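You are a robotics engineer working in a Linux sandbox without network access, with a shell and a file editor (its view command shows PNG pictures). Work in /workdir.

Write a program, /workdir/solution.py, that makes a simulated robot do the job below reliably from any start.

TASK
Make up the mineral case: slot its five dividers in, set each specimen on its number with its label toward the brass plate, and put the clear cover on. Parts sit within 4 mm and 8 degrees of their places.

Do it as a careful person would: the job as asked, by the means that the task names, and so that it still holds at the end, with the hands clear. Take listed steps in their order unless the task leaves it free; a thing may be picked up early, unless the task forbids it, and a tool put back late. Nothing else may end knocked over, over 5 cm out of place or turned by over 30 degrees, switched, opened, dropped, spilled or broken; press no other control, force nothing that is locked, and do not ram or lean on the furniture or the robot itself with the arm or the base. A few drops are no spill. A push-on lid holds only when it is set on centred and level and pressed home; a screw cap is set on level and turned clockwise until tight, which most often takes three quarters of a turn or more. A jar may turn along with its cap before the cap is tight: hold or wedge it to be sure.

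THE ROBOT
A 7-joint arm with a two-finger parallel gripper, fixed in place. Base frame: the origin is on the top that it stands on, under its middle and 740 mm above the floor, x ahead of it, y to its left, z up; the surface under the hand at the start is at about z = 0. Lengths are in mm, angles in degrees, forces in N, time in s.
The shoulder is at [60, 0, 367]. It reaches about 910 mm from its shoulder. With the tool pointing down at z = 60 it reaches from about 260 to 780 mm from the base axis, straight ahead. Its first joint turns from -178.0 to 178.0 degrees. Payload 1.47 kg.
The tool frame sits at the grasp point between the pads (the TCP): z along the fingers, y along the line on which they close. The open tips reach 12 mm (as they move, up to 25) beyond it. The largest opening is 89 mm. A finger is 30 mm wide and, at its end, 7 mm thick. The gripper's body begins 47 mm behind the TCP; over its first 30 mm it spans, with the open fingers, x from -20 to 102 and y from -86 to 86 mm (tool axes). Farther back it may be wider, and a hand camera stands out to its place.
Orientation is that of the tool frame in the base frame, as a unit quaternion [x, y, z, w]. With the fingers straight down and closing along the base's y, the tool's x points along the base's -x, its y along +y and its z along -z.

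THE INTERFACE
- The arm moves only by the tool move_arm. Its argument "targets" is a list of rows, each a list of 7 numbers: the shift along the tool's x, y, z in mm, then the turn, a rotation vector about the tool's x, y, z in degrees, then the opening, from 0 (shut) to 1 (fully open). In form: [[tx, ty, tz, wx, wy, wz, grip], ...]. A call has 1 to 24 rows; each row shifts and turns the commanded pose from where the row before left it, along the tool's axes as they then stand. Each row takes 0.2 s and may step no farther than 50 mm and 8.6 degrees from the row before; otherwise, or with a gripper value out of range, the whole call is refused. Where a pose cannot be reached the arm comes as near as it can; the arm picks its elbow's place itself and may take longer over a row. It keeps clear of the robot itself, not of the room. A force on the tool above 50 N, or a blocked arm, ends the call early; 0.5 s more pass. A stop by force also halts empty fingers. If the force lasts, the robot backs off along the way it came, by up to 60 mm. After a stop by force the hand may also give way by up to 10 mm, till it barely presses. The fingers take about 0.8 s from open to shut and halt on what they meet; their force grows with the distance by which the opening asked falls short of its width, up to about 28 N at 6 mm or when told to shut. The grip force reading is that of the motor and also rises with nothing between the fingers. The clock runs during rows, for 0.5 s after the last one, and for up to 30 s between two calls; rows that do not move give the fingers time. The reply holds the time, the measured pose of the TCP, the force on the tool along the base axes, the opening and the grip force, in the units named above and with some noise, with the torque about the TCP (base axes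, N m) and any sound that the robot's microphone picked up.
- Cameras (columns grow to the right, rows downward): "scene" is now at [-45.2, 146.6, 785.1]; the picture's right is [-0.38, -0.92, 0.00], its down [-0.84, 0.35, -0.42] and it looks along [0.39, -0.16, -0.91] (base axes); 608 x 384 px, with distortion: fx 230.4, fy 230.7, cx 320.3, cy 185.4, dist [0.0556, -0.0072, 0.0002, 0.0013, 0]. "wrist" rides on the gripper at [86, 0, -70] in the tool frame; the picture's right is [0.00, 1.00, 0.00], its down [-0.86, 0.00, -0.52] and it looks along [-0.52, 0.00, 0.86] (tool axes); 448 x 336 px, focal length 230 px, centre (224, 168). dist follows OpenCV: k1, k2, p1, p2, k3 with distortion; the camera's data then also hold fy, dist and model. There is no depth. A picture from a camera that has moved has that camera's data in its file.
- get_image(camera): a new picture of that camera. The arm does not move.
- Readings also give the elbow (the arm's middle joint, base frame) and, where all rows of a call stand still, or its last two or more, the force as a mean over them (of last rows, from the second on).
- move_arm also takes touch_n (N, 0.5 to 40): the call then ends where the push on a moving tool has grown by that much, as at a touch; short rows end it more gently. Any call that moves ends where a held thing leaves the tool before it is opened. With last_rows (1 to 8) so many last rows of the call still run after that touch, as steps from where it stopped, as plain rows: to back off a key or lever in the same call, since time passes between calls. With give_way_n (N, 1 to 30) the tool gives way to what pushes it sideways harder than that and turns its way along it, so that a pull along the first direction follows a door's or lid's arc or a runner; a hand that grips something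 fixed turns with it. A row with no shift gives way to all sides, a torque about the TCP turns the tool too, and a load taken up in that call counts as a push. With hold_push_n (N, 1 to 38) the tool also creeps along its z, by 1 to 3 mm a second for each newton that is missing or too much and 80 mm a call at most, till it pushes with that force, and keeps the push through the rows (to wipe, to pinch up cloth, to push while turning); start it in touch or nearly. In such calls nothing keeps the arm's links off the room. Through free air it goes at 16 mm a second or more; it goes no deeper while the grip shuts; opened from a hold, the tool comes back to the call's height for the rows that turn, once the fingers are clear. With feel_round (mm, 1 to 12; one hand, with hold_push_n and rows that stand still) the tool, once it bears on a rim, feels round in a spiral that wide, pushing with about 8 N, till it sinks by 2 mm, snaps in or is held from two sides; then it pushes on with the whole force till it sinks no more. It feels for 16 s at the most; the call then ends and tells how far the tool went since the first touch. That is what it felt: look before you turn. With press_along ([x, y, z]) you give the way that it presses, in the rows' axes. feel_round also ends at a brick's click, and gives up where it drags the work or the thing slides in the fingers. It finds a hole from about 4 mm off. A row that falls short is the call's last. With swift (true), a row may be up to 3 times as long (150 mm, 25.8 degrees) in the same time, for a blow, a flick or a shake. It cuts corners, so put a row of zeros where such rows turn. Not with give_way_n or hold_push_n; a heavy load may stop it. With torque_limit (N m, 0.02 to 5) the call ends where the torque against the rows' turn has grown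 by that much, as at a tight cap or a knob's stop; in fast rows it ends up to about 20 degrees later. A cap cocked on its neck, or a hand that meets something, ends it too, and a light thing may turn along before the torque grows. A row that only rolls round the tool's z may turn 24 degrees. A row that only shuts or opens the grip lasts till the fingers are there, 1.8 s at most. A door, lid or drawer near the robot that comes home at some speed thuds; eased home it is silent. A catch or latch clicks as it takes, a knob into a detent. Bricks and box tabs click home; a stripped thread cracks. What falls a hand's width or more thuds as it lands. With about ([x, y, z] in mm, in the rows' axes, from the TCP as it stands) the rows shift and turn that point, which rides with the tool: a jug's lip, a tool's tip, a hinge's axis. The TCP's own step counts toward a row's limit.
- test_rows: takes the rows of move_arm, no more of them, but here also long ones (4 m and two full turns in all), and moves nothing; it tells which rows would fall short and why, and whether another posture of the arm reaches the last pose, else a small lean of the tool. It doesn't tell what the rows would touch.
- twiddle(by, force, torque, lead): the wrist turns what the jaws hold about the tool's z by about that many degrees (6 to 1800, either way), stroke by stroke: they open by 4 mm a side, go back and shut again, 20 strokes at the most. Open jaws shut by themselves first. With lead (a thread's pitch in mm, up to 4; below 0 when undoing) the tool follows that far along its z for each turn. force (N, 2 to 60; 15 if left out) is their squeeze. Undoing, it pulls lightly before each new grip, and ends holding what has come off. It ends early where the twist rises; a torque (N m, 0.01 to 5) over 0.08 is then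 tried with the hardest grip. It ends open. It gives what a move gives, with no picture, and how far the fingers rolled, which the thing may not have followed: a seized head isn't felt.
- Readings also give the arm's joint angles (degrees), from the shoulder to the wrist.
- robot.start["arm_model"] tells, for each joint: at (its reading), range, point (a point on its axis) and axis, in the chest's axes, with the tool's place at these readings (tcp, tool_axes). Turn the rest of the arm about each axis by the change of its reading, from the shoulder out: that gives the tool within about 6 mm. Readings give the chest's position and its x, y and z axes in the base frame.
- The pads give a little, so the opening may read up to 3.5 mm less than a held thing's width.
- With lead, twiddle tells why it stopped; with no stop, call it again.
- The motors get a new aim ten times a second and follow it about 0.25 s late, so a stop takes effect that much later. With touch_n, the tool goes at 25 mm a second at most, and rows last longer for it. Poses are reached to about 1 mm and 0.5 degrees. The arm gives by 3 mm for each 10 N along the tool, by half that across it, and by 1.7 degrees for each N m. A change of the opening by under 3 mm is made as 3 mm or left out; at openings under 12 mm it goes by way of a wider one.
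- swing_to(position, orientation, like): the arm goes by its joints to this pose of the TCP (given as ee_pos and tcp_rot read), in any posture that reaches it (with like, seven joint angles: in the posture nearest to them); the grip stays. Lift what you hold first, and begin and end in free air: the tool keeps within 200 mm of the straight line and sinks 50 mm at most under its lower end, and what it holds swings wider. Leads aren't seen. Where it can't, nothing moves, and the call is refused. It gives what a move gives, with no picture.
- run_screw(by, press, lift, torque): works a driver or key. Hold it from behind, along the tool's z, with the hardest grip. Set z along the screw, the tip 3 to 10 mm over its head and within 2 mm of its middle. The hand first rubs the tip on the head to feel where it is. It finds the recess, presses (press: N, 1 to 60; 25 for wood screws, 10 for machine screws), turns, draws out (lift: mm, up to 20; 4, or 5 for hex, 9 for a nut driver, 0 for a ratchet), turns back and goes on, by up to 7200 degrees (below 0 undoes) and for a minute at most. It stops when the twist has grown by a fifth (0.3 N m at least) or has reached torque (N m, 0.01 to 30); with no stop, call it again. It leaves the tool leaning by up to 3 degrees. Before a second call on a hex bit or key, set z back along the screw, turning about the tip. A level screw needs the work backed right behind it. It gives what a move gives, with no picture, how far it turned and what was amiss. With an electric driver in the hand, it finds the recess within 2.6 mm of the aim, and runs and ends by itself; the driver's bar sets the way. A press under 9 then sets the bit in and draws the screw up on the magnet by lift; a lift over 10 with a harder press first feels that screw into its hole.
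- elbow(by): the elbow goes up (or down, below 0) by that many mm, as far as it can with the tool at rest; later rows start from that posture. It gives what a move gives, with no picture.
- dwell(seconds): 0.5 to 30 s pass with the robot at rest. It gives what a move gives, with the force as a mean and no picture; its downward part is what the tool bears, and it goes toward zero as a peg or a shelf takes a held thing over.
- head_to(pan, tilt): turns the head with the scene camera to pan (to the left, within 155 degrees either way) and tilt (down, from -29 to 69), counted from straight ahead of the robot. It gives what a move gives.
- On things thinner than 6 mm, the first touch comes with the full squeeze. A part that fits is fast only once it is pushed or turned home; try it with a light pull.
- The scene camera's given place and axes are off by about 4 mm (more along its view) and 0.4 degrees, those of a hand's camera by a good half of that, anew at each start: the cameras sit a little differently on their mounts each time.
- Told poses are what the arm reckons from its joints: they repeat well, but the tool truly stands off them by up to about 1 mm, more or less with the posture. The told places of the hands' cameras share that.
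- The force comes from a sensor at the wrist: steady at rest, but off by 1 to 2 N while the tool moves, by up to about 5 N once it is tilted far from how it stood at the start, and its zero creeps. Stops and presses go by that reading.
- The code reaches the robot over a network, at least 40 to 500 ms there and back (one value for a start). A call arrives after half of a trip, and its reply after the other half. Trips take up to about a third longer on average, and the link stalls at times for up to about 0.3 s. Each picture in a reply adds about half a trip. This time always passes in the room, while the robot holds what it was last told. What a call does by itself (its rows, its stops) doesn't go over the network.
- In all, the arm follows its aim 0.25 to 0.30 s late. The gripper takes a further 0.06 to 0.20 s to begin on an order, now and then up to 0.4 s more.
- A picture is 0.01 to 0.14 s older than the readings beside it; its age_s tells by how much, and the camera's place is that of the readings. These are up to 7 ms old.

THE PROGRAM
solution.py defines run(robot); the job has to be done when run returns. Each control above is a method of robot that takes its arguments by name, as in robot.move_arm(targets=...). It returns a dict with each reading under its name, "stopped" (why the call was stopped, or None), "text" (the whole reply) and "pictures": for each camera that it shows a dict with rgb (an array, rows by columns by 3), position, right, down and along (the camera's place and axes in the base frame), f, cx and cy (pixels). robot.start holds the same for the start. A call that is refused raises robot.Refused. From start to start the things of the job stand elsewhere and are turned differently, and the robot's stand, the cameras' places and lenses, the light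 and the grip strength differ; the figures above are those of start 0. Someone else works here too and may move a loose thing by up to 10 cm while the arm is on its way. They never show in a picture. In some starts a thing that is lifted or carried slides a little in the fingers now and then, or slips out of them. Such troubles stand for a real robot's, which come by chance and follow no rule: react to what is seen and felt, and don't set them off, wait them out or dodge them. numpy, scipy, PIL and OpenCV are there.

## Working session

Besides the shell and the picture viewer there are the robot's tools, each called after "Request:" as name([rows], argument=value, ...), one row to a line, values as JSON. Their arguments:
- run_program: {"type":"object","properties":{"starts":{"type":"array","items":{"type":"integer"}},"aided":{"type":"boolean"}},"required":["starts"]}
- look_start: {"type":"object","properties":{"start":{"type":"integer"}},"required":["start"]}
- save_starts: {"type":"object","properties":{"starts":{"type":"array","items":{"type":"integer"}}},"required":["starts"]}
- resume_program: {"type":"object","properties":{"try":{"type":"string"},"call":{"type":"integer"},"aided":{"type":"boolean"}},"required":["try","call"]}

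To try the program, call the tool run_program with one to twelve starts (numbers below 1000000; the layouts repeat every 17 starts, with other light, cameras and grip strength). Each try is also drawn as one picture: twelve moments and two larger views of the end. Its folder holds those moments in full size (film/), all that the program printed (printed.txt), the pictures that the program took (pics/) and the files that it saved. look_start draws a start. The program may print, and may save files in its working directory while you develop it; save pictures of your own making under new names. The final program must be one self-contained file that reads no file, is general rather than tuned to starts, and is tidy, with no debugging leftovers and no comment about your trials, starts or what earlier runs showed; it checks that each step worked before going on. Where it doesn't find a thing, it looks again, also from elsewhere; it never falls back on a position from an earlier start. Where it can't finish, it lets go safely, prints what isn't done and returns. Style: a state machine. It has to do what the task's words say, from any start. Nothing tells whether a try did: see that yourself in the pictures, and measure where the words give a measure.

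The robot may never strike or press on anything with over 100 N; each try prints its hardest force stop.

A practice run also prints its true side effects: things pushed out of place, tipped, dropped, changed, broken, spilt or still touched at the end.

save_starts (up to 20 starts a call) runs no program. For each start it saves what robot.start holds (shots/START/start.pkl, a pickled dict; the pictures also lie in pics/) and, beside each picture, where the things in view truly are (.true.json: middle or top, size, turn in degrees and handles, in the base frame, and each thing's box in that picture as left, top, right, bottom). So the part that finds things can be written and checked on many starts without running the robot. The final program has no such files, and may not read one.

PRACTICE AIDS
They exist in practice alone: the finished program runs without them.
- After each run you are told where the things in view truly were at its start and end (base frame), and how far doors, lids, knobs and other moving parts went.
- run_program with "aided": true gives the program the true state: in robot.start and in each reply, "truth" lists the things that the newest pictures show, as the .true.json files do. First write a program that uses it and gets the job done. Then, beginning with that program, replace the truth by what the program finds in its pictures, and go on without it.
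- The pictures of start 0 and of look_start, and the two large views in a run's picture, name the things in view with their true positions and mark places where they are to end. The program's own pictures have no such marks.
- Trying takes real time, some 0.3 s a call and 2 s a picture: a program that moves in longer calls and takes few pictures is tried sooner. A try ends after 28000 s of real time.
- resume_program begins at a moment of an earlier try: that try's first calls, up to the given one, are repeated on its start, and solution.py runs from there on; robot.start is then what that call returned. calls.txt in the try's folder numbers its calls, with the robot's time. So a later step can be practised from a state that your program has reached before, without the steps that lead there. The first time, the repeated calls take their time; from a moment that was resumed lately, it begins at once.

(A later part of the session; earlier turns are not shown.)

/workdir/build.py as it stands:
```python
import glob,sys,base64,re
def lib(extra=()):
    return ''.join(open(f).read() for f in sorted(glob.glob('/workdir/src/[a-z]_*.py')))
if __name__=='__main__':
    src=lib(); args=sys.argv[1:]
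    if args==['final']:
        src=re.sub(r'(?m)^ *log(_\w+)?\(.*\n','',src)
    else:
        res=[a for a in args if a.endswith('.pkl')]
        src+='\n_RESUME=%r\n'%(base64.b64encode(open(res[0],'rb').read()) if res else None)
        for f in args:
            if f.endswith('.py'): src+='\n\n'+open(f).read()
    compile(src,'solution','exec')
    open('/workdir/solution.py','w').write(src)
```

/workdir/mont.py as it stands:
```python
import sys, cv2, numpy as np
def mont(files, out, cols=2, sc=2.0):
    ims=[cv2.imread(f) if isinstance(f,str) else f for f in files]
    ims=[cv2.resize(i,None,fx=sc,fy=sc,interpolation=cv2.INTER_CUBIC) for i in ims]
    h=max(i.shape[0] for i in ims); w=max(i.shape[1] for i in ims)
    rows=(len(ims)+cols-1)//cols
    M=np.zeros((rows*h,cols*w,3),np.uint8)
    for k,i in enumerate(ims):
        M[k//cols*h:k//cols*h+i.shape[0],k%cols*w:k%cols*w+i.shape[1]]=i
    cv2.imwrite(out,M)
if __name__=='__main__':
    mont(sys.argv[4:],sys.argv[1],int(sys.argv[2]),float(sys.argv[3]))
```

```bash
cd /workdir && cat src/f_find.py src/g_plan.py
```

```text
# ---------------------------------------------------------------- finding things

MAT = (-450, -170, 450, 170)


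def find_bench(pictures):
    """The bench's frame from the outline of its mat, which is bluer than the wood around it: (score, pose)."""
    step = 8.0
    grid = plane_grid(upright(300, 0, -4), 1700, 2100, step)
    total, count = 0, 0
    for picture in pictures:
        colour, seen = picture.flatten(grid)
        seen &= ~PLATE.hides(picture.eye, grid)
        slope, inner = slopes(colour[..., 2] - colour[..., 0], seen, 1.0, 0.04)
        total, count = total + slope, count + inner
    slope = (total / np.maximum(count, 1)[..., None]).astype(np.float32)
    sides = sides_of(oblong(*MAT))
    sides[2:3] = [((450, 170), (210, 170)), ((-210, 170), (-450, 170))]

    def best_at(yaw):
        robot = -grid @ rot(2, yaw)
        allowed = (np.abs(robot[..., 0]) < WALL_SIDE - 80) & (robot[..., 1] < -150) & (robot[..., 1] > BENCH_FRONT - 80)
        score = np.where(allowed, outline_scores(slope, sides, yaw, step), -1)
        at = np.unravel_index(np.argmax(score), score.shape)
        return score[at], yaw, at

    _, yaw, _ = max(map(best_at, np.arange(-180, 180, 2.5)))
    score, yaw, at = max(map(best_at, yaw + np.arange(-2, 2.1, 0.5)))
    return score, upright(*grid[at], yaw)


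def fit_room(room, pictures):
    """Sets the bench and the leaflet by their edges in pictures; returns the quality of the bench's fit."""
    mat = Shape(patch_edges(oblong(*MAT), 0, EITHER), (), 25)
    bench = Fit(mat, room.bench, pictures, (12, 12, 0, 0, 0, 1.5), hiders=(PLATE, COLUMN, room.leaflet))
    room.bench, fits = bench.T, []
    for width in range(370, 431, 10):
        rise = LEAFLET_RATIO * width * rot(0, LEAFLET_SLOPE)[:, 1]
        left, right = np.array([(-width / 2, 0, 0), (width / 2, 0, 0)])
        board = Shape([(a, b, UP, UP, UNSEEN, EITHER) for a, b in
                       ((left + 0.6 * rise, left), (left, right), (right, right + 0.6 * rise))], (), 20)
        for shift in (-40, 0, 40):
            fit = Fit(board, room.bench @ upright(shift, LEAFLET_FOOT, 0), pictures, (16, 10, 0, 0, 0, 2))
            fits.append((fit.quality, width, fit.T))
    _, width, foot = max(fits, key=lambda fit: fit[0])
    room.set_leaflet(foot, width + 6)
    return bench.quality


def bench_grid(room, picture, height, step, reach):
    """A level grid over the part of the bench within reach of the spot that a picture looks at."""
    sight = picture.camera[:3, :3] @ (0, -0.1, 1)
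    spot = picture.eye + sight * (room.table - picture.eye[2]) / min(sight[2], -0.3)
    u, v, _ = apply(inv(room.bench), spot)
    low = np.maximum((u - reach, v - reach), (-WALL_SIDE - 20, BENCH_FRONT - 20))
    high = np.maximum(np.minimum((u + reach, v + reach), (WALL_SIDE + 20, WALL_BACK + 20)), low + 100)
    return plane_grid(room.bench @ upright(*(low + high) / 2, height), *(high - low), step)


def candidates(kind, room, picture):
    """Rough poses at which a picture may show a part of a kind, best first: (score, pose)."""
    distance = picture.eye[2] - room.table
    height = {'case': FLOOR, 'specimen': BASE_HEIGHT, 'cover': KNOB_TOP}.get(kind, DIVIDER_HEIGHT)
    step = np.clip(distance / 300, 1.0, 1.5) * (2 if kind == 'case' else 1)
    grid = bench_grid(room, picture, height, step, distance + 30)
    colour, seen = picture.flatten(grid, room)
    seen &= room.on_bench(grid, -15)
    light = colour.mean(2)
    if kind == 'case':
        sides = sides_of(oblong(*PLINTH), False) + sides_of(oblong(*WELL))
        found = peaks(slopes(light, seen, 1.3, 0.03)[0], sides, range(0, 360, 3), grid, 0.15, 60)
    elif kind == 'specimen':
        h = BASE_HALF
        sides = sides_of(oblong(*LABEL)) + [((h, -8), (h, h))[::-1], ((h, h), (-h, h))[::-1], ((-h, h), (-h, -8))[::-1]]
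        sides += [((19, -10), (-19, -10))]
        found = peaks(slopes(light, seen, 1.0, 0.1)[0], sides, range(0, 360, 10), grid, 0.25, 14)
    elif kind == 'cover':
        yellow = (colour[..., 0] + colour[..., 1]) / 2 - colour[..., 2]
        found = peaks(slopes(yellow, seen, 1.0, 0.08)[0], sides_of(circle(KNOB_RADIUS)), [0], grid, 0.4, 14)
    else:
        half, t = HALF_LENGTH[kind], 2.0
        sides = sides_of(oblong(-half, -t, half, t))
        for end in (-half - 18, half + 3):
            sides += sides_of(oblong(end, -t, end + 15, t), False)[::2]
        warm = light + 0.5 * (colour[..., 0] - colour[..., 2])
        found = peaks(slopes(warm, seen, 0.8, 0.05)[0], sides, np.arange(0, 180, 140 / half), grid, 0.25, 8)
    return [(score, raised(T, -height)) for score, T in found]


def digit_spots(picture, case):
    """Where the centres of the digits on the case's floor lie in a picture: {index: pixel}."""
    step = 0.4
    grid = plane_grid(raised(case, FLOOR), 260, 116, step)
    uv = picture.project(grid)
    light = picture.sample(picture.rgb.mean(2), uv)
    paper = cv2.morphologyEx(cv2.GaussianBlur(light, (0, 0), 2), cv2.MORPH_CLOSE,
                             cv2.getStructuringElement(cv2.MORPH_ELLIPSE, (35, 35)))
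    ink = 1 - light / (paper + 1)
    unseen = ~picture.shows(uv) | PLATE.hides(picture.eye, grid)
    _, labels, stats, centres = cv2.connectedComponentsWithStats(((ink > 0.3) | unseen).astype(np.uint8))
    places, area = (centres - (np.array(ink.shape[::-1]) - 1) / 2) * step, stats[:, 4] * step ** 2
    digit_like = (area > 40) & (area < 420) & (stats[:, 2:4].max(1) * step < 36)
    spots = {}
    for index, place in enumerate(DIGITS):
        blobs = np.flatnonzero(digit_like & (np.abs(places - place).max(1) < 15))
        if 1 <= len(blobs) <= (2 if index == 9 else 1) and area[blobs].sum() > 110:
            mask = cv2.dilate(np.isin(labels, blobs).astype(np.uint8), np.ones((7, 7))) > 0
            weight = np.clip((ink / np.percentile(ink[mask], 85) - 0.15) / 0.85, 0, 1) * mask
            centre = (grid * weight[..., None]).sum((0, 1)) / weight.sum()
            if not unseen[mask].any() and np.linalg.norm(apply(inv(case), centre)[:2] - place) < 9:
                spots[index] = picture.project(centre)
    return spots


def calibrate(pictures, case, table=None):
    """The camera's true seat on the hand, the case's pose and its scale from the digits in several pictures.

    table is the table's height if that has been felt. Gives (mount, case, scale, typical miss in pixels).
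    """
    views = [(picture, digit_spots(picture, case)) for picture in pictures]
    views = [(picture, list(spots), np.array(list(spots.values()))) for picture, spots in views if len(spots) >= 5]
    if len(views) < 2:
        return None
    digits = np.c_[DIGITS, np.full(10, FLOOR)]
    doubt = np.r_[2.5, 2.5, 4, 0.25, 0.25, 0.25, 20, 20, 8, 5, 0.03, np.tile([0.3] * 3 + [0.03] * 3, len(views))]

    def misses(x):
        points = apply(case @ upright(*x[6:10]), digits * (1 + x[10]))
        return np.concatenate([picture.pixels(apply(inv(picture.told @ from_vector(x[:6]) @ from_vector(own)),
                                                    points[index])) - spots
                               for (picture, index, spots), own in zip(views, x[11:].reshape(-1, 6))]).ravel()

    def residuals(x):
        felt = 0 if table is None else (case[2, 3] + x[8] - table) / 0.3
        return np.r_[misses(x) / 0.08, x / doubt, felt]

    x = least_squares(residuals, np.zeros(len(doubt)), loss='soft_l1', x_scale=doubt).x
    return from_vector(x[:6]), case @ upright(*x[6:10]), 1 + x[10], np.median(np.abs(misses(x)))


def label_print(picture, T, scale):
    """The ink on a specimen's label in three bands of 38 columns, with its crystal's colour against the paper.

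    None if the label is not in plain view.
    """
    grid = plane_grid(T @ pose(p=(0, LABEL_Y * scale, BASE_HEIGHT * scale)), 37.6 * scale, 7.2 * scale, 0.25 * scale)
    uv = picture.project(grid)
    crystal = Box(T, *slab((-12, -5, 12, 15), BASE_HEIGHT, 36))
    if not picture.shows(uv).all() or (crystal.hides(picture.eye, grid) | PLATE.hides(picture.eye, grid)).mean() > 0.03:
        return None
    label = picture.sample(picture.rgb, uv)
    light = label.mean(2)
    paper = np.percentile(label.reshape(-1, 3), 80, axis=0)
    ink = cv2.resize(cv2.GaussianBlur(paper.mean() - light, (0, 0), 1.5), (38, 3), interpolation=cv2.INTER_AREA)
    body = picture.sample(picture.rgb, picture.project(plane_grid(T @ pose(p=(0, CRYSTAL_Y, 30)), 10, 8, 1)))
    return ink, np.log((np.median(body.reshape(-1, 3), 0) + 4) / (paper + 4))


def without_trend(ink):
    return unit((ink - ndimage.gaussian_filter1d(ink, 5, axis=-1, mode='nearest')).reshape(ink.shape[:-2] + (-1,)))


def read_label(pictures, T, scale):
    """The number (from 0) of the specimen at a pose, by its label's text and its crystal's colour; None if in doubt."""
    known = without_trend(np.array([list(ink) for _, _, ink in MINERALS], float).reshape(-1, 3, 38))
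    tints = np.array([tint for _, tint, _ in MINERALS])
    likeness = []
    for found in filter(None, (label_print(picture, T, scale) for picture in pictures)):
        ink, (red, green, blue) = found
        off = (np.array([red - green, green - blue, (red + green + blue) / 3]) - tints) / (0.12, 0.12, 0.5)
        likeness.append(known @ without_trend(ink + 1e-6 * np.arange(38)) - 0.06 * np.minimum(np.linalg.norm(off, axis=1), 5))
    if likeness:
        likeness = max(likeness, key=np.max)
        second, best = np.sort(likeness)[-2:]
        if best > 0.42 and best - second > 0.17:
            return int(np.argmax(likeness))
    return None


def ends_sharply(pictures, kind, T, scale):
    """Whether a divider's bright top runs its whole length and no farther, as far as that can be seen."""
    half = HALF_LENGTH[kind] * scale
    stretches = [(a, a + 0.4 * half) for a in half * np.array([-0.95, -0.5, 0.1, 0.55])]
    stretches += [(-half - 14, -half - 3), (half + 3, half + 14)]
    for picture in pictures:
        grid = np.array([[[(x, y, DIVIDER_HEIGHT * scale) for x in np.linspace(*stretch, 9)] for y in (-4, 0, 4)]
                         for stretch in stretches])
        colour, seen = picture.flatten(apply(T, grid))
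        warm = np.median(colour.mean(-1) + 0.5 * (colour[..., 0] - colour[..., 2]), axis=-1)
        ridge, seen = warm[:, 1] - np.maximum(warm[:, 0], warm[:, 2]), seen.all((1, 2))
        if seen[:4].any():
            typical = np.median(ridge[:4][seen[:4]])
            if (ridge[:4][seen[:4]] < 0.2 * typical).any() or (ridge[4:][seen[4:]] > 0.6 * typical).any():
                return False
    return True


# ---------------------------------------------------------------- choosing views and grips

FINGER_HALF = 15.0
CARRY_HEIGHT = 58.0     # of a carried part's underside above the table
STAND_OFF = 55.0        # how far the hand waits behind a grip, with the part in view


def viewpoints(room, target, distance, gap, leans, yaws, near):
    """Postures from which the hand camera sees a point from this distance, easiest first: (cost, angles)."""
    sight = CAMERA_IN_TOOL[:3, :3] @ unit(np.array([0, -0.1, 1]))
    around = target + 28 * np.array([(1, 0, 0), (-1, 0, 0), (0, 1, 0), (0, -1, 0)])
    found = []
    for rank, lean in enumerate(leans):
        for yaw in yaws:
            R = tool_down(yaw, lean)
            eye = target - distance * R @ sight
            T = pose(R, eye - R @ CAMERA_IN_TOOL[:3, 3])
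            if room.clearance_at(T, gap, 12) > 6 and not room.hidden(eye, around).any():
                best = room.posture([T], near)
                if best is not None:
                    found.append((best[0] + 0.6 * rank, best[1]))
    return sorted(found, key=lambda view: view[0])


class Grip:
    """A way to hold a part: the tool's pose in the part's frame, the width pinched, and a cost.

    The fingers' lowest corner is at the height given, and their ends pass through the upright line at place.
    """

    def __init__(self, place, yaw, lean, lowest, width, cost):
        R = tool_down(yaw, lean)
        from_corner = FINGER_HALF if width < 5 else max(6.0, FINGER_HALF - abs(lean) / 4)
        crossing = np.array([*place, lowest + from_corner * abs(R[2, 0])])
        tip = crossing + np.sign(lean) * (FINGER_HALF - from_corner) * R[:, 0]
        self.T = pose(R, tip - tip_reach(width) * R[:, 2])
        self.width, self.lean, self.lowest = width, lean, lowest
        self.cost = cost + (lean / 17) ** 2
        self.name = (place, yaw, lean, lowest)

    @property
    def opening(self):
        """The opening with which the fingers come down around the part."""
        return self.width + (11 if self.width < 5 else 14)

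    @property
    def release(self):
        return max(self.width + 6, 12.5)


def grips(part, rough=False):
    """The ways to hold a part, best first; rough adds some that will do to fetch a specimen from a tight spot."""
    leans = (0, 10, -10, 20, -20, 30, -30, 40, -40, 50, -50, 60, -60)
    if part.kind == 'specimen':
        ways = [((0, CRYSTAL_Y), yaw + turn, lean, lowest, width, cost + extra)
                for yaw, width, cost in CRYSTALS[part.number][1] for turn in (0, 180) for lean in leans
                for lowest, extra in ((BASE_HEIGHT + 3, 0), (DIVIDER_HEIGHT + 1.7, 0.5))]
        if rough:
            ways += [((0, CRYSTAL_Y), yaw + 0.5, lean, BASE_HEIGHT + 3, 28, 5) for yaw in range(0, 360, 15)
                     for lean in leans + (70,)]
    elif part.kind == 'cover':
        ways = [((0, 0), yaw, lean, COVER_TOP + 3, 2 * KNOB_RADIUS, 0.3 * (yaw % 90 > 0))
                for yaw in range(0, 360, 30) for lean in leans[:9]]
    else:
        places = (0, 12, -12, 24, -24) if part.kind == 'short' else (0, PITCH, -PITCH, 2 * PITCH, -2 * PITCH)
        ways = [((x, 0), yaw, lean, lowest, 2 * DIVIDER_HALF, 3 * (x / places[3]) ** 2 + extra)
                for x in places for yaw in (0, 180) for lean in leans[:9]
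                for lowest, extra in ((8, abs(lean) / 12), (3.5, 1.0)) if lowest < 5 or abs(lean) < 25]
    return sorted((Grip(*way) for way in ways), key=lambda grip: grip.cost)


def backed(T, distance):
    return T @ pose(p=(0, 0, -distance))


def all_clear(room, poses, gap, margin, ignore=(), load=None):
    """Whether the hand can go straight through these poses."""
    way = [between(A, B, share) for A, B in zip(poses, poses[1:]) for share in (0, 0.15, 0.4, 0.7)] + poses[-1:]
    way = np.array(way)
    return room.hand_clearance(way[:, :3, :3], way[:, :3, 3], gap, margin, ignore, load).min() > 0


class Reach:
    """The hand's way to a grip or a seat and out again: its poses and the arm's posture at the first."""

    def __init__(self, poses, cost, q):
        self.poses, self.cost, self.q = poses, cost, q


def reach_to_take(room, part, at, grip, near):
    """How to come to a part that stands at a pose, and lift it; None if that can't be done."""
    T = at @ grip.T
    before = backed(T, STAND_OFF)
    if not all_clear(room, [before, T], grip.opening, 1.5, (part,)):
        return None
    load = apply(inv(grip.T), part.underside())
    rise = room.table + CARRY_HEIGHT - at[2, 3]
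    slanted = [[raised(T, up), backed(raised(T, up), back)] for up in (14, 5) for back in (45, 90)]
    for lift in [[raised(T, rise)]] + slanted:
        if all_clear(room, [T] + lift, grip.width, 1.5, (part,)) and all_clear(room, lift, grip.width, 4, (part,), load):
            best = room.posture([before, T] + lift, near)
            if best is not None:
                return Reach([before, T] + lift, best[0] + len(lift) - 1, best[1])
    return None


def reach_to_set(room, part, at, hold, grip, near):
    """How to lower a part, held with the tool at hold in its frame, to a pose; None if that can't be done."""
    T = at @ hold
    for height in (CARRY_HEIGHT, CARRY_HEIGHT - 14):
        above = raised(T, room.table + height + 6 * (part.kind == 'cover') - at[2, 3])
        if (all_clear(room, [above, T], grip.release, 0.3, (part,))
                and all_clear(room, [above], grip.width, 6, (part,), apply(inv(hold), part.underside()))):
            best = room.posture([above, T], near)
            if best is not None:
                return Reach([above, T], *best)
    return None


def turned_seats(part, seat):
    """The poses in which a part fits its seat: all but the specimens go in either way round."""
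    return [seat] if part.kind == 'specimen' else [seat, seat @ upright(0, 0, 0, 180)]


class Plan:
    def __init__(self, cost, grip, take, goal, final):
        self.cost, self.grip, self.take, self.goal, self.final = cost, grip, take, goal, final


def direct_plan(room, part, at, seat, near):
    """The easiest single grip that brings a part from a pose to its seat, or None."""
    best = None
    for grip in grips(part):
        if best is not None and grip.cost + 1 > best.cost:
            break
        if at is part.T and grip.name in part.shunned:
            continue
        take = reach_to_take(room, part, at, grip, near)
        for goal in turned_seats(part, seat) if take else ():
            put = reach_to_set(room, part, goal, grip.T, grip, take.q)
            if put is not None and (best is None or grip.cost + take.cost + put.cost < best.cost):
                best = Plan(grip.cost + take.cost + put.cost, grip, take, goal, True)
    return best


def free_spots(room, part, near):
    """Places on the bench with room to set a part down and take it again, nearest to a pose first."""
    grid = plane_grid(room.bench, 1100, 700, 30).reshape(-1, 3)
    size = np.linalg.norm(part.slabs()[0][1][:2])
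    radius = np.linalg.norm(grid[:, :2] - SHOULDER[:2], axis=1)
    spare = np.full(len(grid), np.inf)
    for name, boxes in room.things.items():
        if name is not part:
            spare = np.minimum(spare, boxes[0].distance(grid))
    good = room.on_bench(grid, 100) & (radius > 300) & (radius < 600) & (spare > min(size, 70) + 28)
    cost = np.linalg.norm(grid - near[:3, 3], axis=1) + 2 * np.abs(radius - 430) - 3 * np.minimum(spare, size + 60)
    spots = []
    for spot in grid[good][np.argsort(cost[good])]:
        if all(np.linalg.norm(spot - other) > 70 for other in spots):
            spots.append(spot)
    return spots


def resting_poses(room, part, hold, grip, near_pose, near):
    """Free poses on the bench at which a held part can be set down."""
    for spot in free_spots(room, part, near_pose)[:5]:
        found = []
        for yaw in range(0, 360, 30):
            at = upright(*spot, yaw)
            if room.things_distance(apply(at, part.underside()) + 14 * UP, (part,)).min() > 13:
                put = reach_to_set(room, part, at, hold, grip, near)
                if put is not None:
                    found.append((put.cost, yaw, at))
        yield from (at for *_, at in sorted(found, key=lambda rest: rest[:2])[:3])


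def make_plan(room, part, seat, near):
    """A plan that brings a part to its seat, or else to a spot from which a second grip does; or None."""
    direct = direct_plan(room, part, part.T, seat, near)
    if direct is not None and direct.cost < 14:
        return direct
    takes = []
    for grip in grips(part, rough=True):
        if takes and grip.cost > min(take[0] for take in takes):
            break
        take = None if grip.name in part.shunned else reach_to_take(room, part, part.T, grip, near)
        if take is not None:
            takes.append((grip.cost + take.cost, grip, take))
    if takes:
        cost, grip, take = min(takes, key=lambda option: option[0])
        for at, _ in zip(resting_poses(room, part, grip.T, grip, part.T, take.q), range(4)):
            second = direct_plan(room, part, at, seat, near)
            if second is not None and (direct is None or second.cost + 5 < direct.cost):
                return Plan(cost + second.cost, grip, take, at, False)
    return direct
```

```bash
cd /workdir && cat src/m_arm.py src/n_scene.py
```

```text
# ---------------------------------------------------------------- moving the arm


class Setback(Exception):
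    """A step did not work out; the state machine looks again and retries."""


class Arm:
    """The robot's arm with its latest readings."""

    def __init__(self, robot):
        self.robot = robot
        self.mount = np.eye(4)
        self.grip = 1.0
        self.read(robot.start)

    def read(self, reply):
        self.T = pose(Rotation.from_quat(reply['tcp_rot']).as_matrix(), reply['ee_pos'])
        self.q = np.array(reply['joint angles'], float)
        self.gap = float(reply['finger_gap'])
        self.force = np.array(reply['wrist_force'], float)
        self.torque = np.array(reply['wrist_torque'], float)
        self.stopped = reply['stopped']

    def picture(self):
        return Picture(self.robot.get_image(camera='wrist')['pictures']['wrist'], self.mount, self.gap)

    def rest(self):
        self.read(self.robot.dwell(seconds=0.5))

    def travel(self, room, goal, load=None):
        """Goes to a posture by a free way; False if there is none."""
        for q in room.route(self.q, goal, self.gap, load) or [None]:
            if q is None:
                return False
            T = tool_pose(q)
            try:
                self.read(self.robot.swing_to(position=T[:3, 3].tolist(), like=q.tolist(),
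                                              orientation=Rotation.from_matrix(T[:3, :3]).as_quat().tolist()))
            except self.robot.Refused:
                return False
            if self.stopped:
                raise Setback(self.stopped)
        return True

    def rows(self, T, step, turn):
        """Rows that lead straight from the present pose to T."""
        move = inv(self.T) @ T
        spin = turn_of(move)
        count = int(np.ceil(max(np.linalg.norm(move[:3, 3]) / step, np.linalg.norm(spin) / turn, 1e-3)))
        back = Rotation.from_rotvec(-np.outer(np.arange(count) / count, spin), degrees=True)
        return [[*shift, *(spin / count).tolist(), self.grip] for shift in back.apply(move[:3, 3] / count).tolist()]

    def feel(self, T, force, step=4.0):
        """Goes straight towards T until the push grows by force; returns whether it met something."""
        rows = self.rows(T, step, 2.0)
        for first in range(0, len(rows), 24):
            self.read(self.robot.move_arm(targets=rows[first:first + 24], touch_n=force))
            if self.stopped:
                return True
        return False

    def line(self, T, step=20.0):
        """Goes straight to T."""
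        rows = self.rows(T, step, 5.0)
        for first in range(0, len(rows), 24):
            self.read(self.robot.move_arm(targets=rows[first:first + 24]))
            if self.stopped:
                raise Setback(self.stopped)

    def trim(self, T):
        """Steers out what is left between the measured pose and T."""
        for _ in range(3):
            if apart(self.T, T) < 0.3 and np.abs(turn_of(inv(self.T) @ T)).max() < 0.2:
                break
            self.line(T)

    def press(self, force, circling=None):
        """Pushes straight down with a force; with circling (mm) it also feels round for a way in."""
        extra = {} if circling is None else {'feel_round': circling}
        self.read(self.robot.move_arm(targets=[[0, 0, 0, 0, 0, 0, self.grip]] * 6, hold_push_n=force,
                                      press_along=(-self.T[2, :3]).tolist(), **extra))

    def open_to(self, gap):
        self.grip = float(np.clip(gap / FULL_OPENING, 0, 1))
        self.read(self.robot.move_arm(targets=[[0, 0, 0, 0, 0, 0, self.grip]]))


# ---------------------------------------------------------------- knowing where things are

WANTED = {'long': 1, 'specimen': 10, 'cover': 1, 'short': 4}
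LEAST_SCORE = {'long': 0.55, 'specimen': 0.35, 'cover': 0.55, 'short': 0.47}
LEAST_QUALITY = {'long': 0.42, 'specimen': 0.4, 'cover': 0.38, 'short': 0.42, 'case': 0.35}
TURN_DOUBT = {'long': 0.4, 'specimen': 2.0, 'cover': 0.4, 'short': 0.8, 'case': 0.4}    # degrees to a millimetre


class Scene:
    """What is known of the room, the case and the parts, and the ways of looking for them."""

    def __init__(self, arm):
        self.arm = arm
        start = arm.robot.start['pictures']
        self.first_pictures = [Picture(start['scene']), Picture(start['wrist'], gap=arm.gap)]
        self.room = Room(find_bench(self.first_pictures)[1])
        self.expect_anything(True)
        self.scale, self.shapes = 1.0, make_shapes(1.0)
        self.case, self.case_pictures = None, []
        self.parts, self.overviews, self.proposals, self.rejected, self.tried = [], [], [], [], []
        self.load = None

    def expect_anything(self, unknown):
        """While parts are unaccounted for, the hand keeps above the height of the tallest."""
        self.room.things.pop('unknown', None)
        if unknown:
            self.room.things['unknown'] = [Box(self.room.bench, (-700, -500, -50), (700, 500, KNOB_TOP - 8))]

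    def place(self, part, T):
        part.T = T
        self.room.things[part] = part.boxes()

    def forget(self, part):
        self.room.things.pop(part, None)
        if part in self.parts:
            self.parts.remove(part)

    def missing(self):
        return [kind for kind, count in WANTED.items() if sum(part.kind == kind for part in self.parts) < count]

    def seat(self, part):
        return self.case @ seat_in_case(part.kind, part.number, self.scale)

    def place_case(self, T):
        for part in self.parts:
            if part.seated:
                self.place(part, T @ inv(self.case) @ part.T)
        self.case = T
        self.room.things['case'] = [Box(T, *self.scale * np.array(bulk)) for bulk in [slab(PLINTH, 0, FLOOR)] + wall_slabs()]

    def hiders(self, subject):
        boxes = [PLATE, COLUMN, self.room.leaflet]
        for name, more in self.room.things.items():
            if name not in (subject, 'unknown') and getattr(name, 'kind', None) != 'cover':
                boxes += more
        return boxes

    def fit(self, part, pictures, doubt, guess=None):
        """Fits a part that stands level, within about doubt millimetres of where it is thought to be."""
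        spread = (doubt, doubt, 0.25, 0, 0, doubt * TURN_DOUBT[part.kind])
        guess = part.T if guess is None else guess
        near = [box for box in self.hiders(part) if box.distance(guess[:3, 3]) < 200]
        fit = Fit(self.shapes[part.kind], guess, pictures, spread, hiders=near)
        fit.T[2, 3] = guess[2, 3]
        fit.good = fit.quality > LEAST_QUALITY[part.kind] and fit.count >= 14
        return fit

    def look(self, target, distance, leans=(25, 10, 40, -10), yaws=range(0, 360, 20)):
        """A picture of a point from about this distance; None if the hand can't get there."""
        for farther, tries in ((1, leans), (1.25, (25, 5, 45, -15, -35, 65))):
            views = viewpoints(self.room, np.asarray(target), distance * farther, self.arm.gap, tries, yaws, self.arm.q)
            for _, q in views[:2] + views[2:14:3]:
                if self.arm.travel(self.room, q, self.load):
                    return self.arm.picture()
        return None

    def overview(self, target, distance):
        picture = self.look(target, distance)
        if picture is not None:
            self.overviews.append(picture)
        return picture

    def measure_room(self):
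        room = self.room
        self.overview(apply(room.bench, (0, -20, 0)), 470)
        room.bench = find_bench(self.first_pictures + self.overviews)[1]
        fit_room(room, self.overviews)
        room.slack = 25.0
        for side in (-330, 330):
            self.overview(apply(room.bench, (side, -10, 0)), 470)
        if fit_room(room, self.overviews) < 0.2:
            raise Setback('the mat is not where it seemed to be')
        room.slack = 0.0
        self.expect_anything(True)

    def spot_case(self, pictures):
        """The case's rough pose in any of these pictures, or None."""
        fits = []
        for picture in pictures:
            for _, T in candidates('case', self.room, picture)[:2]:
                for other_way in (0, 180):
                    for shift in (-6, 6):
                        guess = T @ upright(0, shift, 0, other_way)
                        if self.case is None or abs(wrap(yaw_of(guess) - yaw_of(self.case))) < 90:
                            fit = Fit(self.shapes['case'], guess, [picture], (4, 4, 0, 0, 0, 1.5), hiders=(PLATE, COLUMN))
                            digits = len(digit_spots(picture, fit.T)) if fit.quality > 0.3 else 0
                            fits.append((fit.quality * min(1, fit.count / 60) + digits / 40, fit.T))
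        score, T = max(fits, key=lambda fit: fit[0], default=(0, None))
        return T if score > LEAST_QUALITY['case'] else None

    def measure_case(self, rough):
        """Looks at the empty case from all sides, which also tells how the camera sits on the hand."""
        middle, heading = apply(rough, (0, 0, FLOOR)), yaw_of(rough)
        for turn, distance, leans in ((90, 200, (0, 12, -15)), (0, 240, (28, 15, 40)), (270, 200, (28, 12, 40)),
                                      (180, 240, (0, 15, -15))):
            picture = self.look(middle, distance, leans, heading + turn + np.array([0, -20, 20, -40, 40]))
            if picture is not None:
                self.case_pictures.append(picture)
        self.case = rough
        self.calibrate()

    def calibrate(self, table=None):
        found = calibrate(self.case_pictures + self.overviews[:3], self.case, table)
        if found is None or found[3] > 0.2:
            self.case = None
            raise Setback('the numbers in the case are not clear')
        self.arm.mount, case, self.scale, _ = found
        for picture in self.case_pictures + self.overviews + [p for part in self.parts for p in part.pictures]:
            picture.mount = self.arm.mount
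        self.room.bench[2, 3] = case[2, 3]
        self.shapes = make_shapes(self.scale)
        self.place_case(case)
        for part in self.parts:
            part.T[2, 3] = case[2, 3]
            self.place(part, self.fit(part, part.pictures, 1.0).T)

    def is_taken(self, part):
        """Whether a part would stand inside the case or another part."""
        length, width = np.maximum(2 * np.array(part.slabs()[0][1][:2]) - 7, 1)
        points = plane_grid(raised(part.T, 3), length, width, 4)
        boxes = [boxes[0] for name, boxes in self.room.things.items() if name not in (part, 'unknown')]
        inside = np.array([box.distance(points) < 1.5 for box in boxes]).any(0)
        return inside.mean() > (0.3 if part.kind in HALF_LENGTH else 0.02) or not self.room.on_bench(part.T[:3, 3], 5)

    def propose(self, picture):
        """Notes the places where a picture seems to show parts of the kinds that are missing."""
        for kind in self.missing():
            for score, T in candidates(kind, self.room, picture)[:25]:
                part = Part(kind, T)
                if score < LEAST_SCORE[kind] or (kind != 'cover' and self.is_taken(part)):
                    continue
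                guesses = [T @ upright(0, 0, 0, yaw) for yaw in range(0, 180, 4)] if kind == 'cover' else [T]
                if kind == 'specimen':
                    guesses.append(T @ upright(0, 2 * LABEL_Y, 0, 180))
                fit = max((self.fit(part, [picture], 4 if kind == 'cover' else 2.5, guess) for guess in guesses),
                          key=lambda fit: fit.quality * min(1, fit.count / 45))
                if fit.quality > LEAST_QUALITY[kind] - 0.06:
                    part.T = fit.T
                    self.proposals.append((score + fit.quality, part))

    def next_proposal(self):
        """The most likely of the noted places that is still of interest, or None."""
        missing = self.missing()
        self.proposals = [(merit, part) for merit, part in self.proposals
                          if part.kind in missing and not self.is_taken(part)
                          and not any(kind == part.kind and apart(T, part.T) < 5 for kind, T in self.rejected)]
        if not self.proposals:
            return None
        kind = min((part.kind for _, part in self.proposals), key=missing.index)
        best = max(merit for merit, part in self.proposals if part.kind == kind)
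        likely = [(merit, part) for merit, part in self.proposals if part.kind == kind and merit > min(best, 1.35) - 0.2]
        _, nearest = min(likely, key=lambda proposal: apart(proposal[1].T, self.arm.T))
        _, chosen = max((proposal for proposal in likely if apart(proposal[1].T, nearest.T) < 45), key=lambda p: p[0])
        self.proposals = [(merit, part) for merit, part in self.proposals if part is not chosen]
        return chosen

    def close_view(self, part, attempt):
        heading, sideways = yaw_of(part.T), np.array([0, 15, -15, 30, -30, 180, 195, 165, 210, 150])
        if part.kind == 'specimen':
            leans = ((25, 12, 38), (12, 0, 38), (38, 0, -15))[attempt % 3]
            label = apply(part.T, (0, -6, BASE_HEIGHT))
            yaws = range(0, 360, 20) if attempt == 0 else heading + 90 + np.arange(-80, 81, 20)
            return self.look(label, 185, leans, yaws)
        distance = {'short': 190, 'long': 215, 'cover': 235}[part.kind]
        leans = ((25, 12, 38), (8, 38, -8))[attempt % 2]
        top = apply(part.T, (0, 0, part.slabs()[0][1][2]))
        picture = self.look(top, distance, leans, heading + 90 + sideways + 40 * (attempt % 2))
        return picture or self.look(top, distance + 50, leans)

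    def inspect(self, part):
        """Looks closely at a part, to be sure of it and of its pose; returns whether it is there."""
        part.pictures, doubts = [], 0
        for attempt in range(4):
            picture = self.close_view(part, attempt)
            fit = picture and self.fit(part, [picture], 3.0)
            if not (fit and fit.good) or (part.kind in HALF_LENGTH and not ends_sharply([picture], part.kind, fit.T, self.scale)):
                doubts += 1
                if doubts > 1 + len(part.pictures) or (fit and fit.count > 20 and fit.quality < 0.25):
                    return False
                continue
            part.pictures.append(picture)
            part.T = fit.T if len(part.pictures) == 1 else self.fit(part, part.pictures, 1.0, fit.T).T
            if part.kind == 'specimen':
                part.number = read_label(part.pictures, part.T, self.scale)
                if part.number is not None:
                    return True
            elif part.kind != 'cover' or len(part.pictures) > 1:
                return True
        return False

    def admit(self, part):
        """Takes an inspected part into the list, in place of an older record of the same one."""
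        for other in self.parts[:]:
            if other.kind == part.kind != 'short' and other.number == part.number:
                part.failures = other.failures
                self.forget(other)
        self.parts.append(part)
        self.place(part, part.T)

    def least_seen(self, distance):
        """The middle of the largest stretch of bench that no overview has shown well; None if none is left."""
        grid = plane_grid(raised(self.room.bench, BASE_HEIGHT), 1200, 860, 20)
        unseen = self.room.on_bench(grid, 22) & (np.linalg.norm(grid - SHOULDER, axis=-1) < 1000)
        unseen &= PLATE.distance(grid + 70 * UP) > 0
        for picture in self.overviews:
            ray = picture.eye - grid
            near = (np.linalg.norm(ray, axis=-1) < 1.25 * distance) & (unit(ray)[..., 2] > 0.72)
            unseen &= ~ndimage.binary_erosion(picture.covers(grid, self.room) & near, np.ones((3, 3)), border_value=1)
        for target in self.tried:
            unseen &= np.linalg.norm(grid - target, axis=-1) > 70
        if unseen.sum() < 3:
            return None
        density = ndimage.gaussian_filter(unseen.astype(float), distance / 90, mode='constant') * unseen
        self.tried.append(grid[np.unravel_index(np.argmax(density), density.shape)])
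        return self.tried[-1]

    def find_parts(self, hint=None, rounds=3):
        """Looks over the bench, again and from nearer, until every part is found; returns whether all are."""
        if hint is not None:
            self.overviews, self.proposals, self.rejected = [], [], []
            self.overview(hint, 330)
        fresh, self.tried = self.overviews[:], []
        for distance in (470, 330, 250)[:rounds]:
            while True:
                for picture in fresh:
                    self.propose(picture)
                while (part := self.next_proposal()) is not None:
                    guess = part.T
                    if self.inspect(part):
                        self.admit(part)
                    else:
                        self.rejected.append((part.kind, guess))
                        log('rejected', part.kind, guess[:3, 3])
                if not self.missing():
                    return True
                target = self.least_seen(distance)
                if target is None:
                    break
                log('overview', distance, target, self.missing())
                fresh = list(filter(None, [self.overview(target, distance)]))
            fresh, self.tried, self.rejected = [], [], []
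        return False
```

```bash
cd /workdir && cat src/p_job.py L.py
```

```text
# ---------------------------------------------------------------- the job

ORDER = ('short', 'long', 'specimen', 'cover')
SWAY = {'short': (1.0, 0.5, 1.0, 1.0, 1.5, 0.6), 'long': (1.0, 0.5, 1.0, 1.0, 1.0, 0.4),
        'specimen': (1.0, 1.0, 1.0, 2.0, 2.0, 2.0), 'cover': (1.0, 1.0, 1.0, 1.0, 1.5, 1.5)}


class Job:
    """The state machine: each state is a method that returns the next one."""

    def __init__(self, robot):
        self.arm = Arm(robot)
        self.scene = Scene(self.arm)
        self.room = self.scene.room
        self.part = self.plan = self.hold = None

    def run(self, state=None):
        state = state or self.survey_room
        while state is not None:
            log('STATE', state.__name__, self.part or '')
            try:
                state = state()
            except Setback as setback:
                log('SETBACK', setback, self.arm.T[:3, 3])
                state = None if state == self.recover or state == self.choose else self.recover

    def survey_room(self):
        self.scene.measure_room()
        return self.survey_case

    def survey_case(self):
        self.scene.measure_case(self.scene.spot_case(self.scene.overviews))
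        log('cal', self.arm.mount[:3, 3], self.scene.case[:3, 3], yaw_of(self.scene.case), '%.4f' % self.scene.scale)
        return self.survey_parts

    def survey_parts(self):
        self.scene.find_parts()
        self.scene.expect_anything(False)
        return self.feel_table

    def feel_table(self):
        arm, room = self.arm, self.room
        arm.open_to(18)
        for spot in free_spots(room, Part('specimen', None), self.scene.case)[:4]:
            options = []
            for yaw in range(0, 360, 45):
                T = pose(tool_down(yaw), spot + tip_reach(arm.gap) * UP)
                if all_clear(room, [raised(T, 60), raised(T, 12)], arm.gap, 8):
                    best = room.posture([raised(T, 60), T], arm.q)
                    options += [(*best, T)] if best else []
            if options:
                _, q, T = min(options, key=lambda option: option[0])
                if arm.travel(room, q):
                    arm.feel(raised(T, 6), 4) or arm.feel(raised(T, -6), 2.5, 1.0)
                    felt = arm.T[2, 3] - tip_reach(arm.gap)
                    log('felt', felt, 'seen', room.table, arm.force, arm.gap)
                    arm.line(raised(T, 60))
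                    if abs(felt - room.table) < 4:
                        self.scene.calibrate(felt)
                        log('cal', self.arm.mount[:3, 3], self.scene.case[:3, 3], yaw_of(self.scene.case), '%.4f' % self.scene.scale)
                        log_parts(self.scene)
                        break
        return self.choose

    def choose(self):
        scene = self.scene
        log_state(self)
        waiting = [part for part in scene.parts if not part.seated]
        if not waiting:
            return self.finish
        kind = min((part.kind for part in waiting), key=ORDER.index)
        waiting = [part for part in waiting if part.kind == kind]
        if kind == 'short':
            slot = min(set(range(4)) - {part.number for part in scene.parts if part.kind == kind and part.seated})
            for part in waiting:
                part.number = slot
        for part in sorted(waiting, key=lambda part: (part.failures, part.number, apart(part.T, scene.seat(part)))):
            self.part, self.plan = part, make_plan(self.room, part, scene.seat(part), self.arm.q)
            if self.plan is not None:
                log('plan', part, self.plan.grip.name, self.plan.cost, self.plan.final)
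                return self.approach
        raise Setback('no way to move any part')

    def approach(self):
        arm, scene, part = self.arm, self.scene, self.part
        arm.open_to(self.plan.grip.opening)
        if not arm.travel(self.room, self.plan.take.q):
            raise Setback('no way there')
        picture = arm.picture()
        fit = scene.fit(part, [picture], 2.0)
        log('standoff', fit.quality, fit.count, fit.move, err(part, fit.T, True))
        if not fit.good:
            raise Setback('it is gone')
        self.way = [fit.T @ inv(part.T) @ T for T in self.plan.take.poses]
        scene.place(part, fit.T)
        return self.take

    def see_hold(self, picture, doubt=1.0):
        part, tool = self.part, self.arm.T
        pinch = tool @ pose(p=(0, 0, tip_reach(self.arm.gap) - 7))
        fit = Fit(self.scene.shapes[part.kind], tool @ inv(self.hold), [picture], doubt * np.array(SWAY[part.kind]), pinch,
                  self.scene.hiders(part))
        log('  hold', fit.quality, fit.count, fit.move, 'doubt', fit.doubt, 'err', err(part, fit.T, True))
        return fit

    def holding(self):
        return self.hold is not None and abs(self.arm.gap - self.held_gap) < 2.0

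    def take(self):
        arm, scene, part, grip = self.arm, self.scene, self.part, self.plan.grip
        before, at, *lift = self.way
        if arm.feel(between(before, at, 0.8), 4) or arm.feel(at, 4):
            log('touched on the way down', (inv(at) @ arm.T)[:3, 3], arm.force)
            arm.line(before)
            part.shunned.append(grip.name)
            return self.choose
        arm.trim(at)
        arm.open_to(0)
        log('closed', arm.gap, grip.width, arm.force, (inv(at) @ arm.T)[:3, 3])
        picture = arm.picture()
        fit = scene.fit(part, [picture], 1.0)
        log('  on table', fit.quality, fit.count, fit.move)
        if abs(arm.gap - grip.width) > min(6, grip.width / 2):
            raise Setback('the fingers shut on nothing')
        self.hold, self.held_gap = inv(fit.T if fit.quality > 0.4 else part.T) @ arm.T, arm.gap
        self.see_hold(picture)
        del self.room.things[part]
        for T in lift:
            arm.line(T, 10)
        self.see_hold(arm.picture())
        return self.carry

    def carry(self):
        arm, scene, part, plan = self.arm, self.scene, self.part, self.plan
        scene.load = apply(inv(self.hold), part.underside())
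        put = reach_to_set(self.room, part, plan.goal, self.hold, plan.grip, arm.q)
        put = put or reach_to_set(self.room, part, plan.goal, plan.grip.T, plan.grip, arm.q)
        if not arm.travel(self.room, put.q, scene.load):
            raise Setback('no way there')
        picture = arm.picture()
        fit = self.see_hold(picture)
        self.above = arm.T
        if plan.final:
            case = Fit(scene.shapes['case'], scene.case, [picture], (1.0, 1.0, 0.4, 0, 0, 0.3),
                       hiders=scene.hiders('case') + part.boxes(fit.T))
            log('  case', case.quality, case.count, case.move, case.doubt)
            if case.quality > 0.45 and case.count > 30:
                plan.goal = case.T @ inv(scene.case) @ plan.goal
                case.T[2, 3] = scene.case[2, 3]
                scene.place_case(case.T)
        return self.set_down

    def set_down(self):
        arm, scene, part, plan = self.arm, self.scene, self.part, self.plan
        T = plan.goal @ log_offset(part, plan) @ self.hold
        above = raised(T, self.above[2, 3] - T[2, 3])
        arm.line(above)
        arm.feel(raised(T, 21 if part.kind != 'short' else 15), 4)
        arm.trim(raised(T, 21 if part.kind != 'short' else 15))
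        log('  trimmed', (inv(plan.goal) @ arm.T @ inv(self.hold))[:3, 3])
        picture = arm.picture()
        fit = self.see_hold(picture)
        met = arm.feel(raised(T, -2.5), 4, 2.0)
        log('  down', met, (inv(plan.goal) @ arm.T @ inv(self.hold))[:3, 3], arm.force)
        for _ in range(2):
            if arm.T[2, 3] - T[2, 3] > 2 and self.holding():
                arm.press(8, 4)
                log('  felt round', (inv(plan.goal) @ arm.T @ inv(self.hold))[:3, 3], arm.force, arm.gap, arm.stopped)
                met = arm.feel(raised(arm.T, T[2, 3] - arm.T[2, 3] - 2.5), 4, 2.0)
                log('  down', met, (inv(plan.goal) @ arm.T @ inv(self.hold))[:3, 3], arm.force)
                self.see_hold(arm.picture())
        if not self.holding():
            raise Setback('lost it')
        arm.open_to(plan.grip.release)
        self.hold = None
        arm.line(raised(arm.T, above[2, 3] - arm.T[2, 3]))
        scene.load = None
        picture = arm.picture()
        fit = scene.fit(part, [picture], 1.5, plan.goal)
        log('  after', fit.quality, fit.count, fit.move, err(part, plan.goal, True))
        scene.place(part, fit.T if fit.good and not plan.final else plan.goal)
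        part.seated, part.pictures, part.shunned = plan.final, [picture], []
        return self.choose

    def recover(self):
        arm, scene, part = self.arm, self.scene, self.part
        if self.holding():
            return None
        self.hold = scene.load = None
        place = arm.T[:3, 3] * (1, 1, 0)
        arm.open_to(self.plan.grip.opening)
        arm.line(backed(arm.T, max(0, self.room.table + 100 - arm.T[2, 3])))
        arm.picture()
        log('  lost', err(part, None, True))
        scene.forget(part)
        scene.expect_anything(True)
        arm.open_to(FULL_OPENING)
        found = scene.find_parts(place, 1)
        scene.expect_anything(False)
        log('  found again', found, scene.parts[-1], scene.parts[-1].T[:3, 3])
        return self.choose

    def finish(self):
        self.scene.look(self.scene.case[:3, 3], 380)
        return None


def run(robot):
    Job(robot).run()
import build, pickle, json, glob, sys, time
exec(compile(build.lib(),'lib','exec'))
from mont import mont
np.set_printoptions(precision=2,suppress=True,linewidth=200)
def show(colour): return np.clip(np.exp(colour)-6,0,255).astype(np.uint8)[::-1,:,::-1].copy()
def truth(s):
    T={}
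    for c in ('scene','wrist'):
        for t in json.load(open(f'/workdir/shots/{s}/pics/000_{c}.true.json'))['things']: T[(t['name'],tuple(t['centre']))]=t
    return list(T.values())
def runs(): return sorted(glob.glob('/workdir/runs/*/pics.pkl'))[3:] if 0 else [f for f in sorted(glob.glob('/workdir/runs/*/pics.pkl')) if int(f.split('/')[-2][:3])>=9]
def load(f): return pickle.load(open(f,'rb'))
def name(f): return f.split('start')[1].split('/')[0]
def draw(P,shape,T,fit=None,size=80,px=320,centre=None):
    c=P.project(apply(T,shape.middle.mean(0) if centre is None else centre)[None])[0]; k=px/size
    A=np.array([[k,0,px/2-k*c[0]],[0,k,px/2-k*c[1]]]); im=cv2.warpAffine(np.uint8(255*(P.rgb[:,:,::-1]/255)**.75),A,(px,px),flags=cv2.INTER_CUBIC)
    idx=edge_evidence(shape,T,P,T,np.zeros(6),())[0]
    ag=dict(zip(fit.pieces,fit.agree)) if fit is not None and fit.count else {}
    for i in idx:
        a,b=P.project(apply(T,[shape.middle[i]-.35*shape.half[i],shape.middle[i]+.35*shape.half[i]]))@A[:,:2].T+A[:,2]
        cv2.line(im,np.int32(a*16),np.int32(b*16),(0,255,0) if ag.get(i,1)>.4 else (0,0,255),1,cv2.LINE_AA,4)
    return im
def text(im,s,row=0): cv2.putText(im,s,(2,12+14*row),0,.45,(0,255,255)); return im
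def cal(): return pickle.load(open('/workdir/cal.pkl','rb'))
import re
class Run:
    def __init__(s,d):
        s.d=d=glob.glob('/workdir/runs/'+d+'*')[0]; s.rec=load(d+'/rec.pkl'); s.log=open(d+'/log.txt').read()
        s.states={int(f[-8:-4]):load(f) for f in sorted(glob.glob(d+'/state*.pkl'))}
        s.st=s.states[min(s.states)] if s.states else None
        s.mount=s.st['mount'] if s.st else np.eye(4)
    def state(s,n): return s.states[max([k for k in s.states if k<=n] or [min(s.states)])]
    def reading(s,n):
        while 'ee_pos' not in s.rec[n][2]: n-=1
        return s.rec[n][2]
    def tool(s,n): r=s.reading(n); return pose(Rotation.from_quat(r['tcp_rot']).as_matrix(),r['ee_pos'])
    def pic(s,n): return Picture(s.rec[n][2]['pictures']['wrist'],s.mount,s.reading(n)['finger_gap'])
    def pics(s): return [n for n,r in enumerate(s.rec) if r[0]=='get_image']
    def calls(s,word): return [int(m) for m in re.findall(r'(?m)^\[(\d+)\] +'+word,s.log)]
    def truth(s,n): return s.rec[n][2].get('truth',[])
def log(*a): pass
```

```bash
cd /workdir && ls runs | tail -30 && ls runs/016_start35 runs/016_start35/film && cat t10.py && ls start0/pics
```

```text
002_start1
003_start16
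004_start16
005_start0
006_start0
006_start5
006_start9
007_start16
009_start35
010_start35
011_start34
011_start36
011_start37
011_start38
011_start39
011_start40
011_start41
011_start42
012_start43
012_start45
013_start34
013_start43
013_start44
013_start45
014_start35
014_start37
015_start35
015_start37
016_start35
016_start39
runs/016_start35:
calls.txt
film
film.png
log.txt
pics
printed.txt
rec.pkl
solution.py
state0059.pkl
state0089.pkl
state0111.pkl
state0138.pkl
state0168.pkl
state0198.pkl
state0228.pkl
state0257.pkl
state0287.pkl
state0318.pkl
state0344.pkl
state0373.pkl
state0403.pkl
state0434.pkl
state0465.pkl
state0492.pkl
state0525.pkl
trace.txt

runs/016_start35/film:
00_0s.png
01_34s.png
02_84s.png
03_124s.png
04_169s.png
05_223s.png
06_296s.png
07_382s.png
08_503s.png
09_716s.png
10_891s.png
11_1063s.png
from L import *
names=[m[0] for m in MINERALS]
def layout(s):
    T={}
    for k in (s,s+17):
        for t in truth(k): T.setdefault(t['name']+(str(np.round(np.array(t['centre'][:2])/15)) if 'short' in t['name'] else ''),t)
    for f in runs():
        if int(name(f))%17==s:
            for k,t in load(f)['known'].items():
                if 'short' not in k: T.setdefault(k,t)
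    st=load(f'shots/{s}/start.pkl'); B=find_bench([Picture(st['pictures']['scene']),Picture(st['pictures']['wrist'],gap=89)])[1]
    if s==8: B=B@inv(upright(16.2,31.8,0,6.1))
    return T,B,np.array(st['joint angles'])
for s in map(int,sys.argv[1:]):
    T,B,q=layout(s); c=T['mineral case']; z=c['foot_top_z'][0]; B[2,3]=z; room=Room(B); room.slack=0
    if s in (2,7): room.set_leaflet(B@upright({2:80,7:39}[s],178,0),406)
    C=upright(*c['centre'][:2],z,c['yaw'])@pose(p=(0,6,0)); room.things['case']=[Box(C,*b) for b in [slab(PLINTH,0,FLOOR)]+wall_slabs()]
    parts=[]; ns=0
    for k,t in T.items():
        kind=next((x for x in ('short','long','specimen','cover') if x in k),None)
        if not kind: continue
        p=Part(kind,upright(*t['centre'][:2],z,t['yaw']))
        if kind=='specimen': p.number=names.index(k.split()[0])
        if kind=='short':
            if any(o.kind=='short' and apart(o.T,p.T)<10 for o in parts): continue
            p.number=ns; ns+=1
        parts.append(p); room.things[p]=p.boxes()
    parts.sort(key=lambda p:(['short','long','specimen','cover'].index(p.kind),p.number)); out=[]; t0=time.time()
    for p in parts:
        seat=C@seat_in_case(p.kind,p.number,1); pl=make_plan(room,p,seat,q); tag=p.kind[:2]+str(p.number)
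        if pl is None: out.append(tag+':NONE%s'%p.T[:2,3].round()+('' if any(reach_to_take(room,p,p.T,g,q) for g in grips(p,True)) else 'notake')+str(seat[:2,3].round()))
        else: out.append('%s:%.0f/%d%s'%(tag,pl.cost,pl.grip.lean,'' if pl.final else 'S')+('' if p.kind=='specimen' or not pl.grip.name[0][0] else '@%d'%pl.grip.name[0][0]))
        p.T=seat; room.things[p]=p.boxes()
    print(s,'%.0fs'%(time.time()-t0),' '.join(out),flush=True)
000_scene.json
000_scene.png
000_wrist.json
000_wrist.png
```

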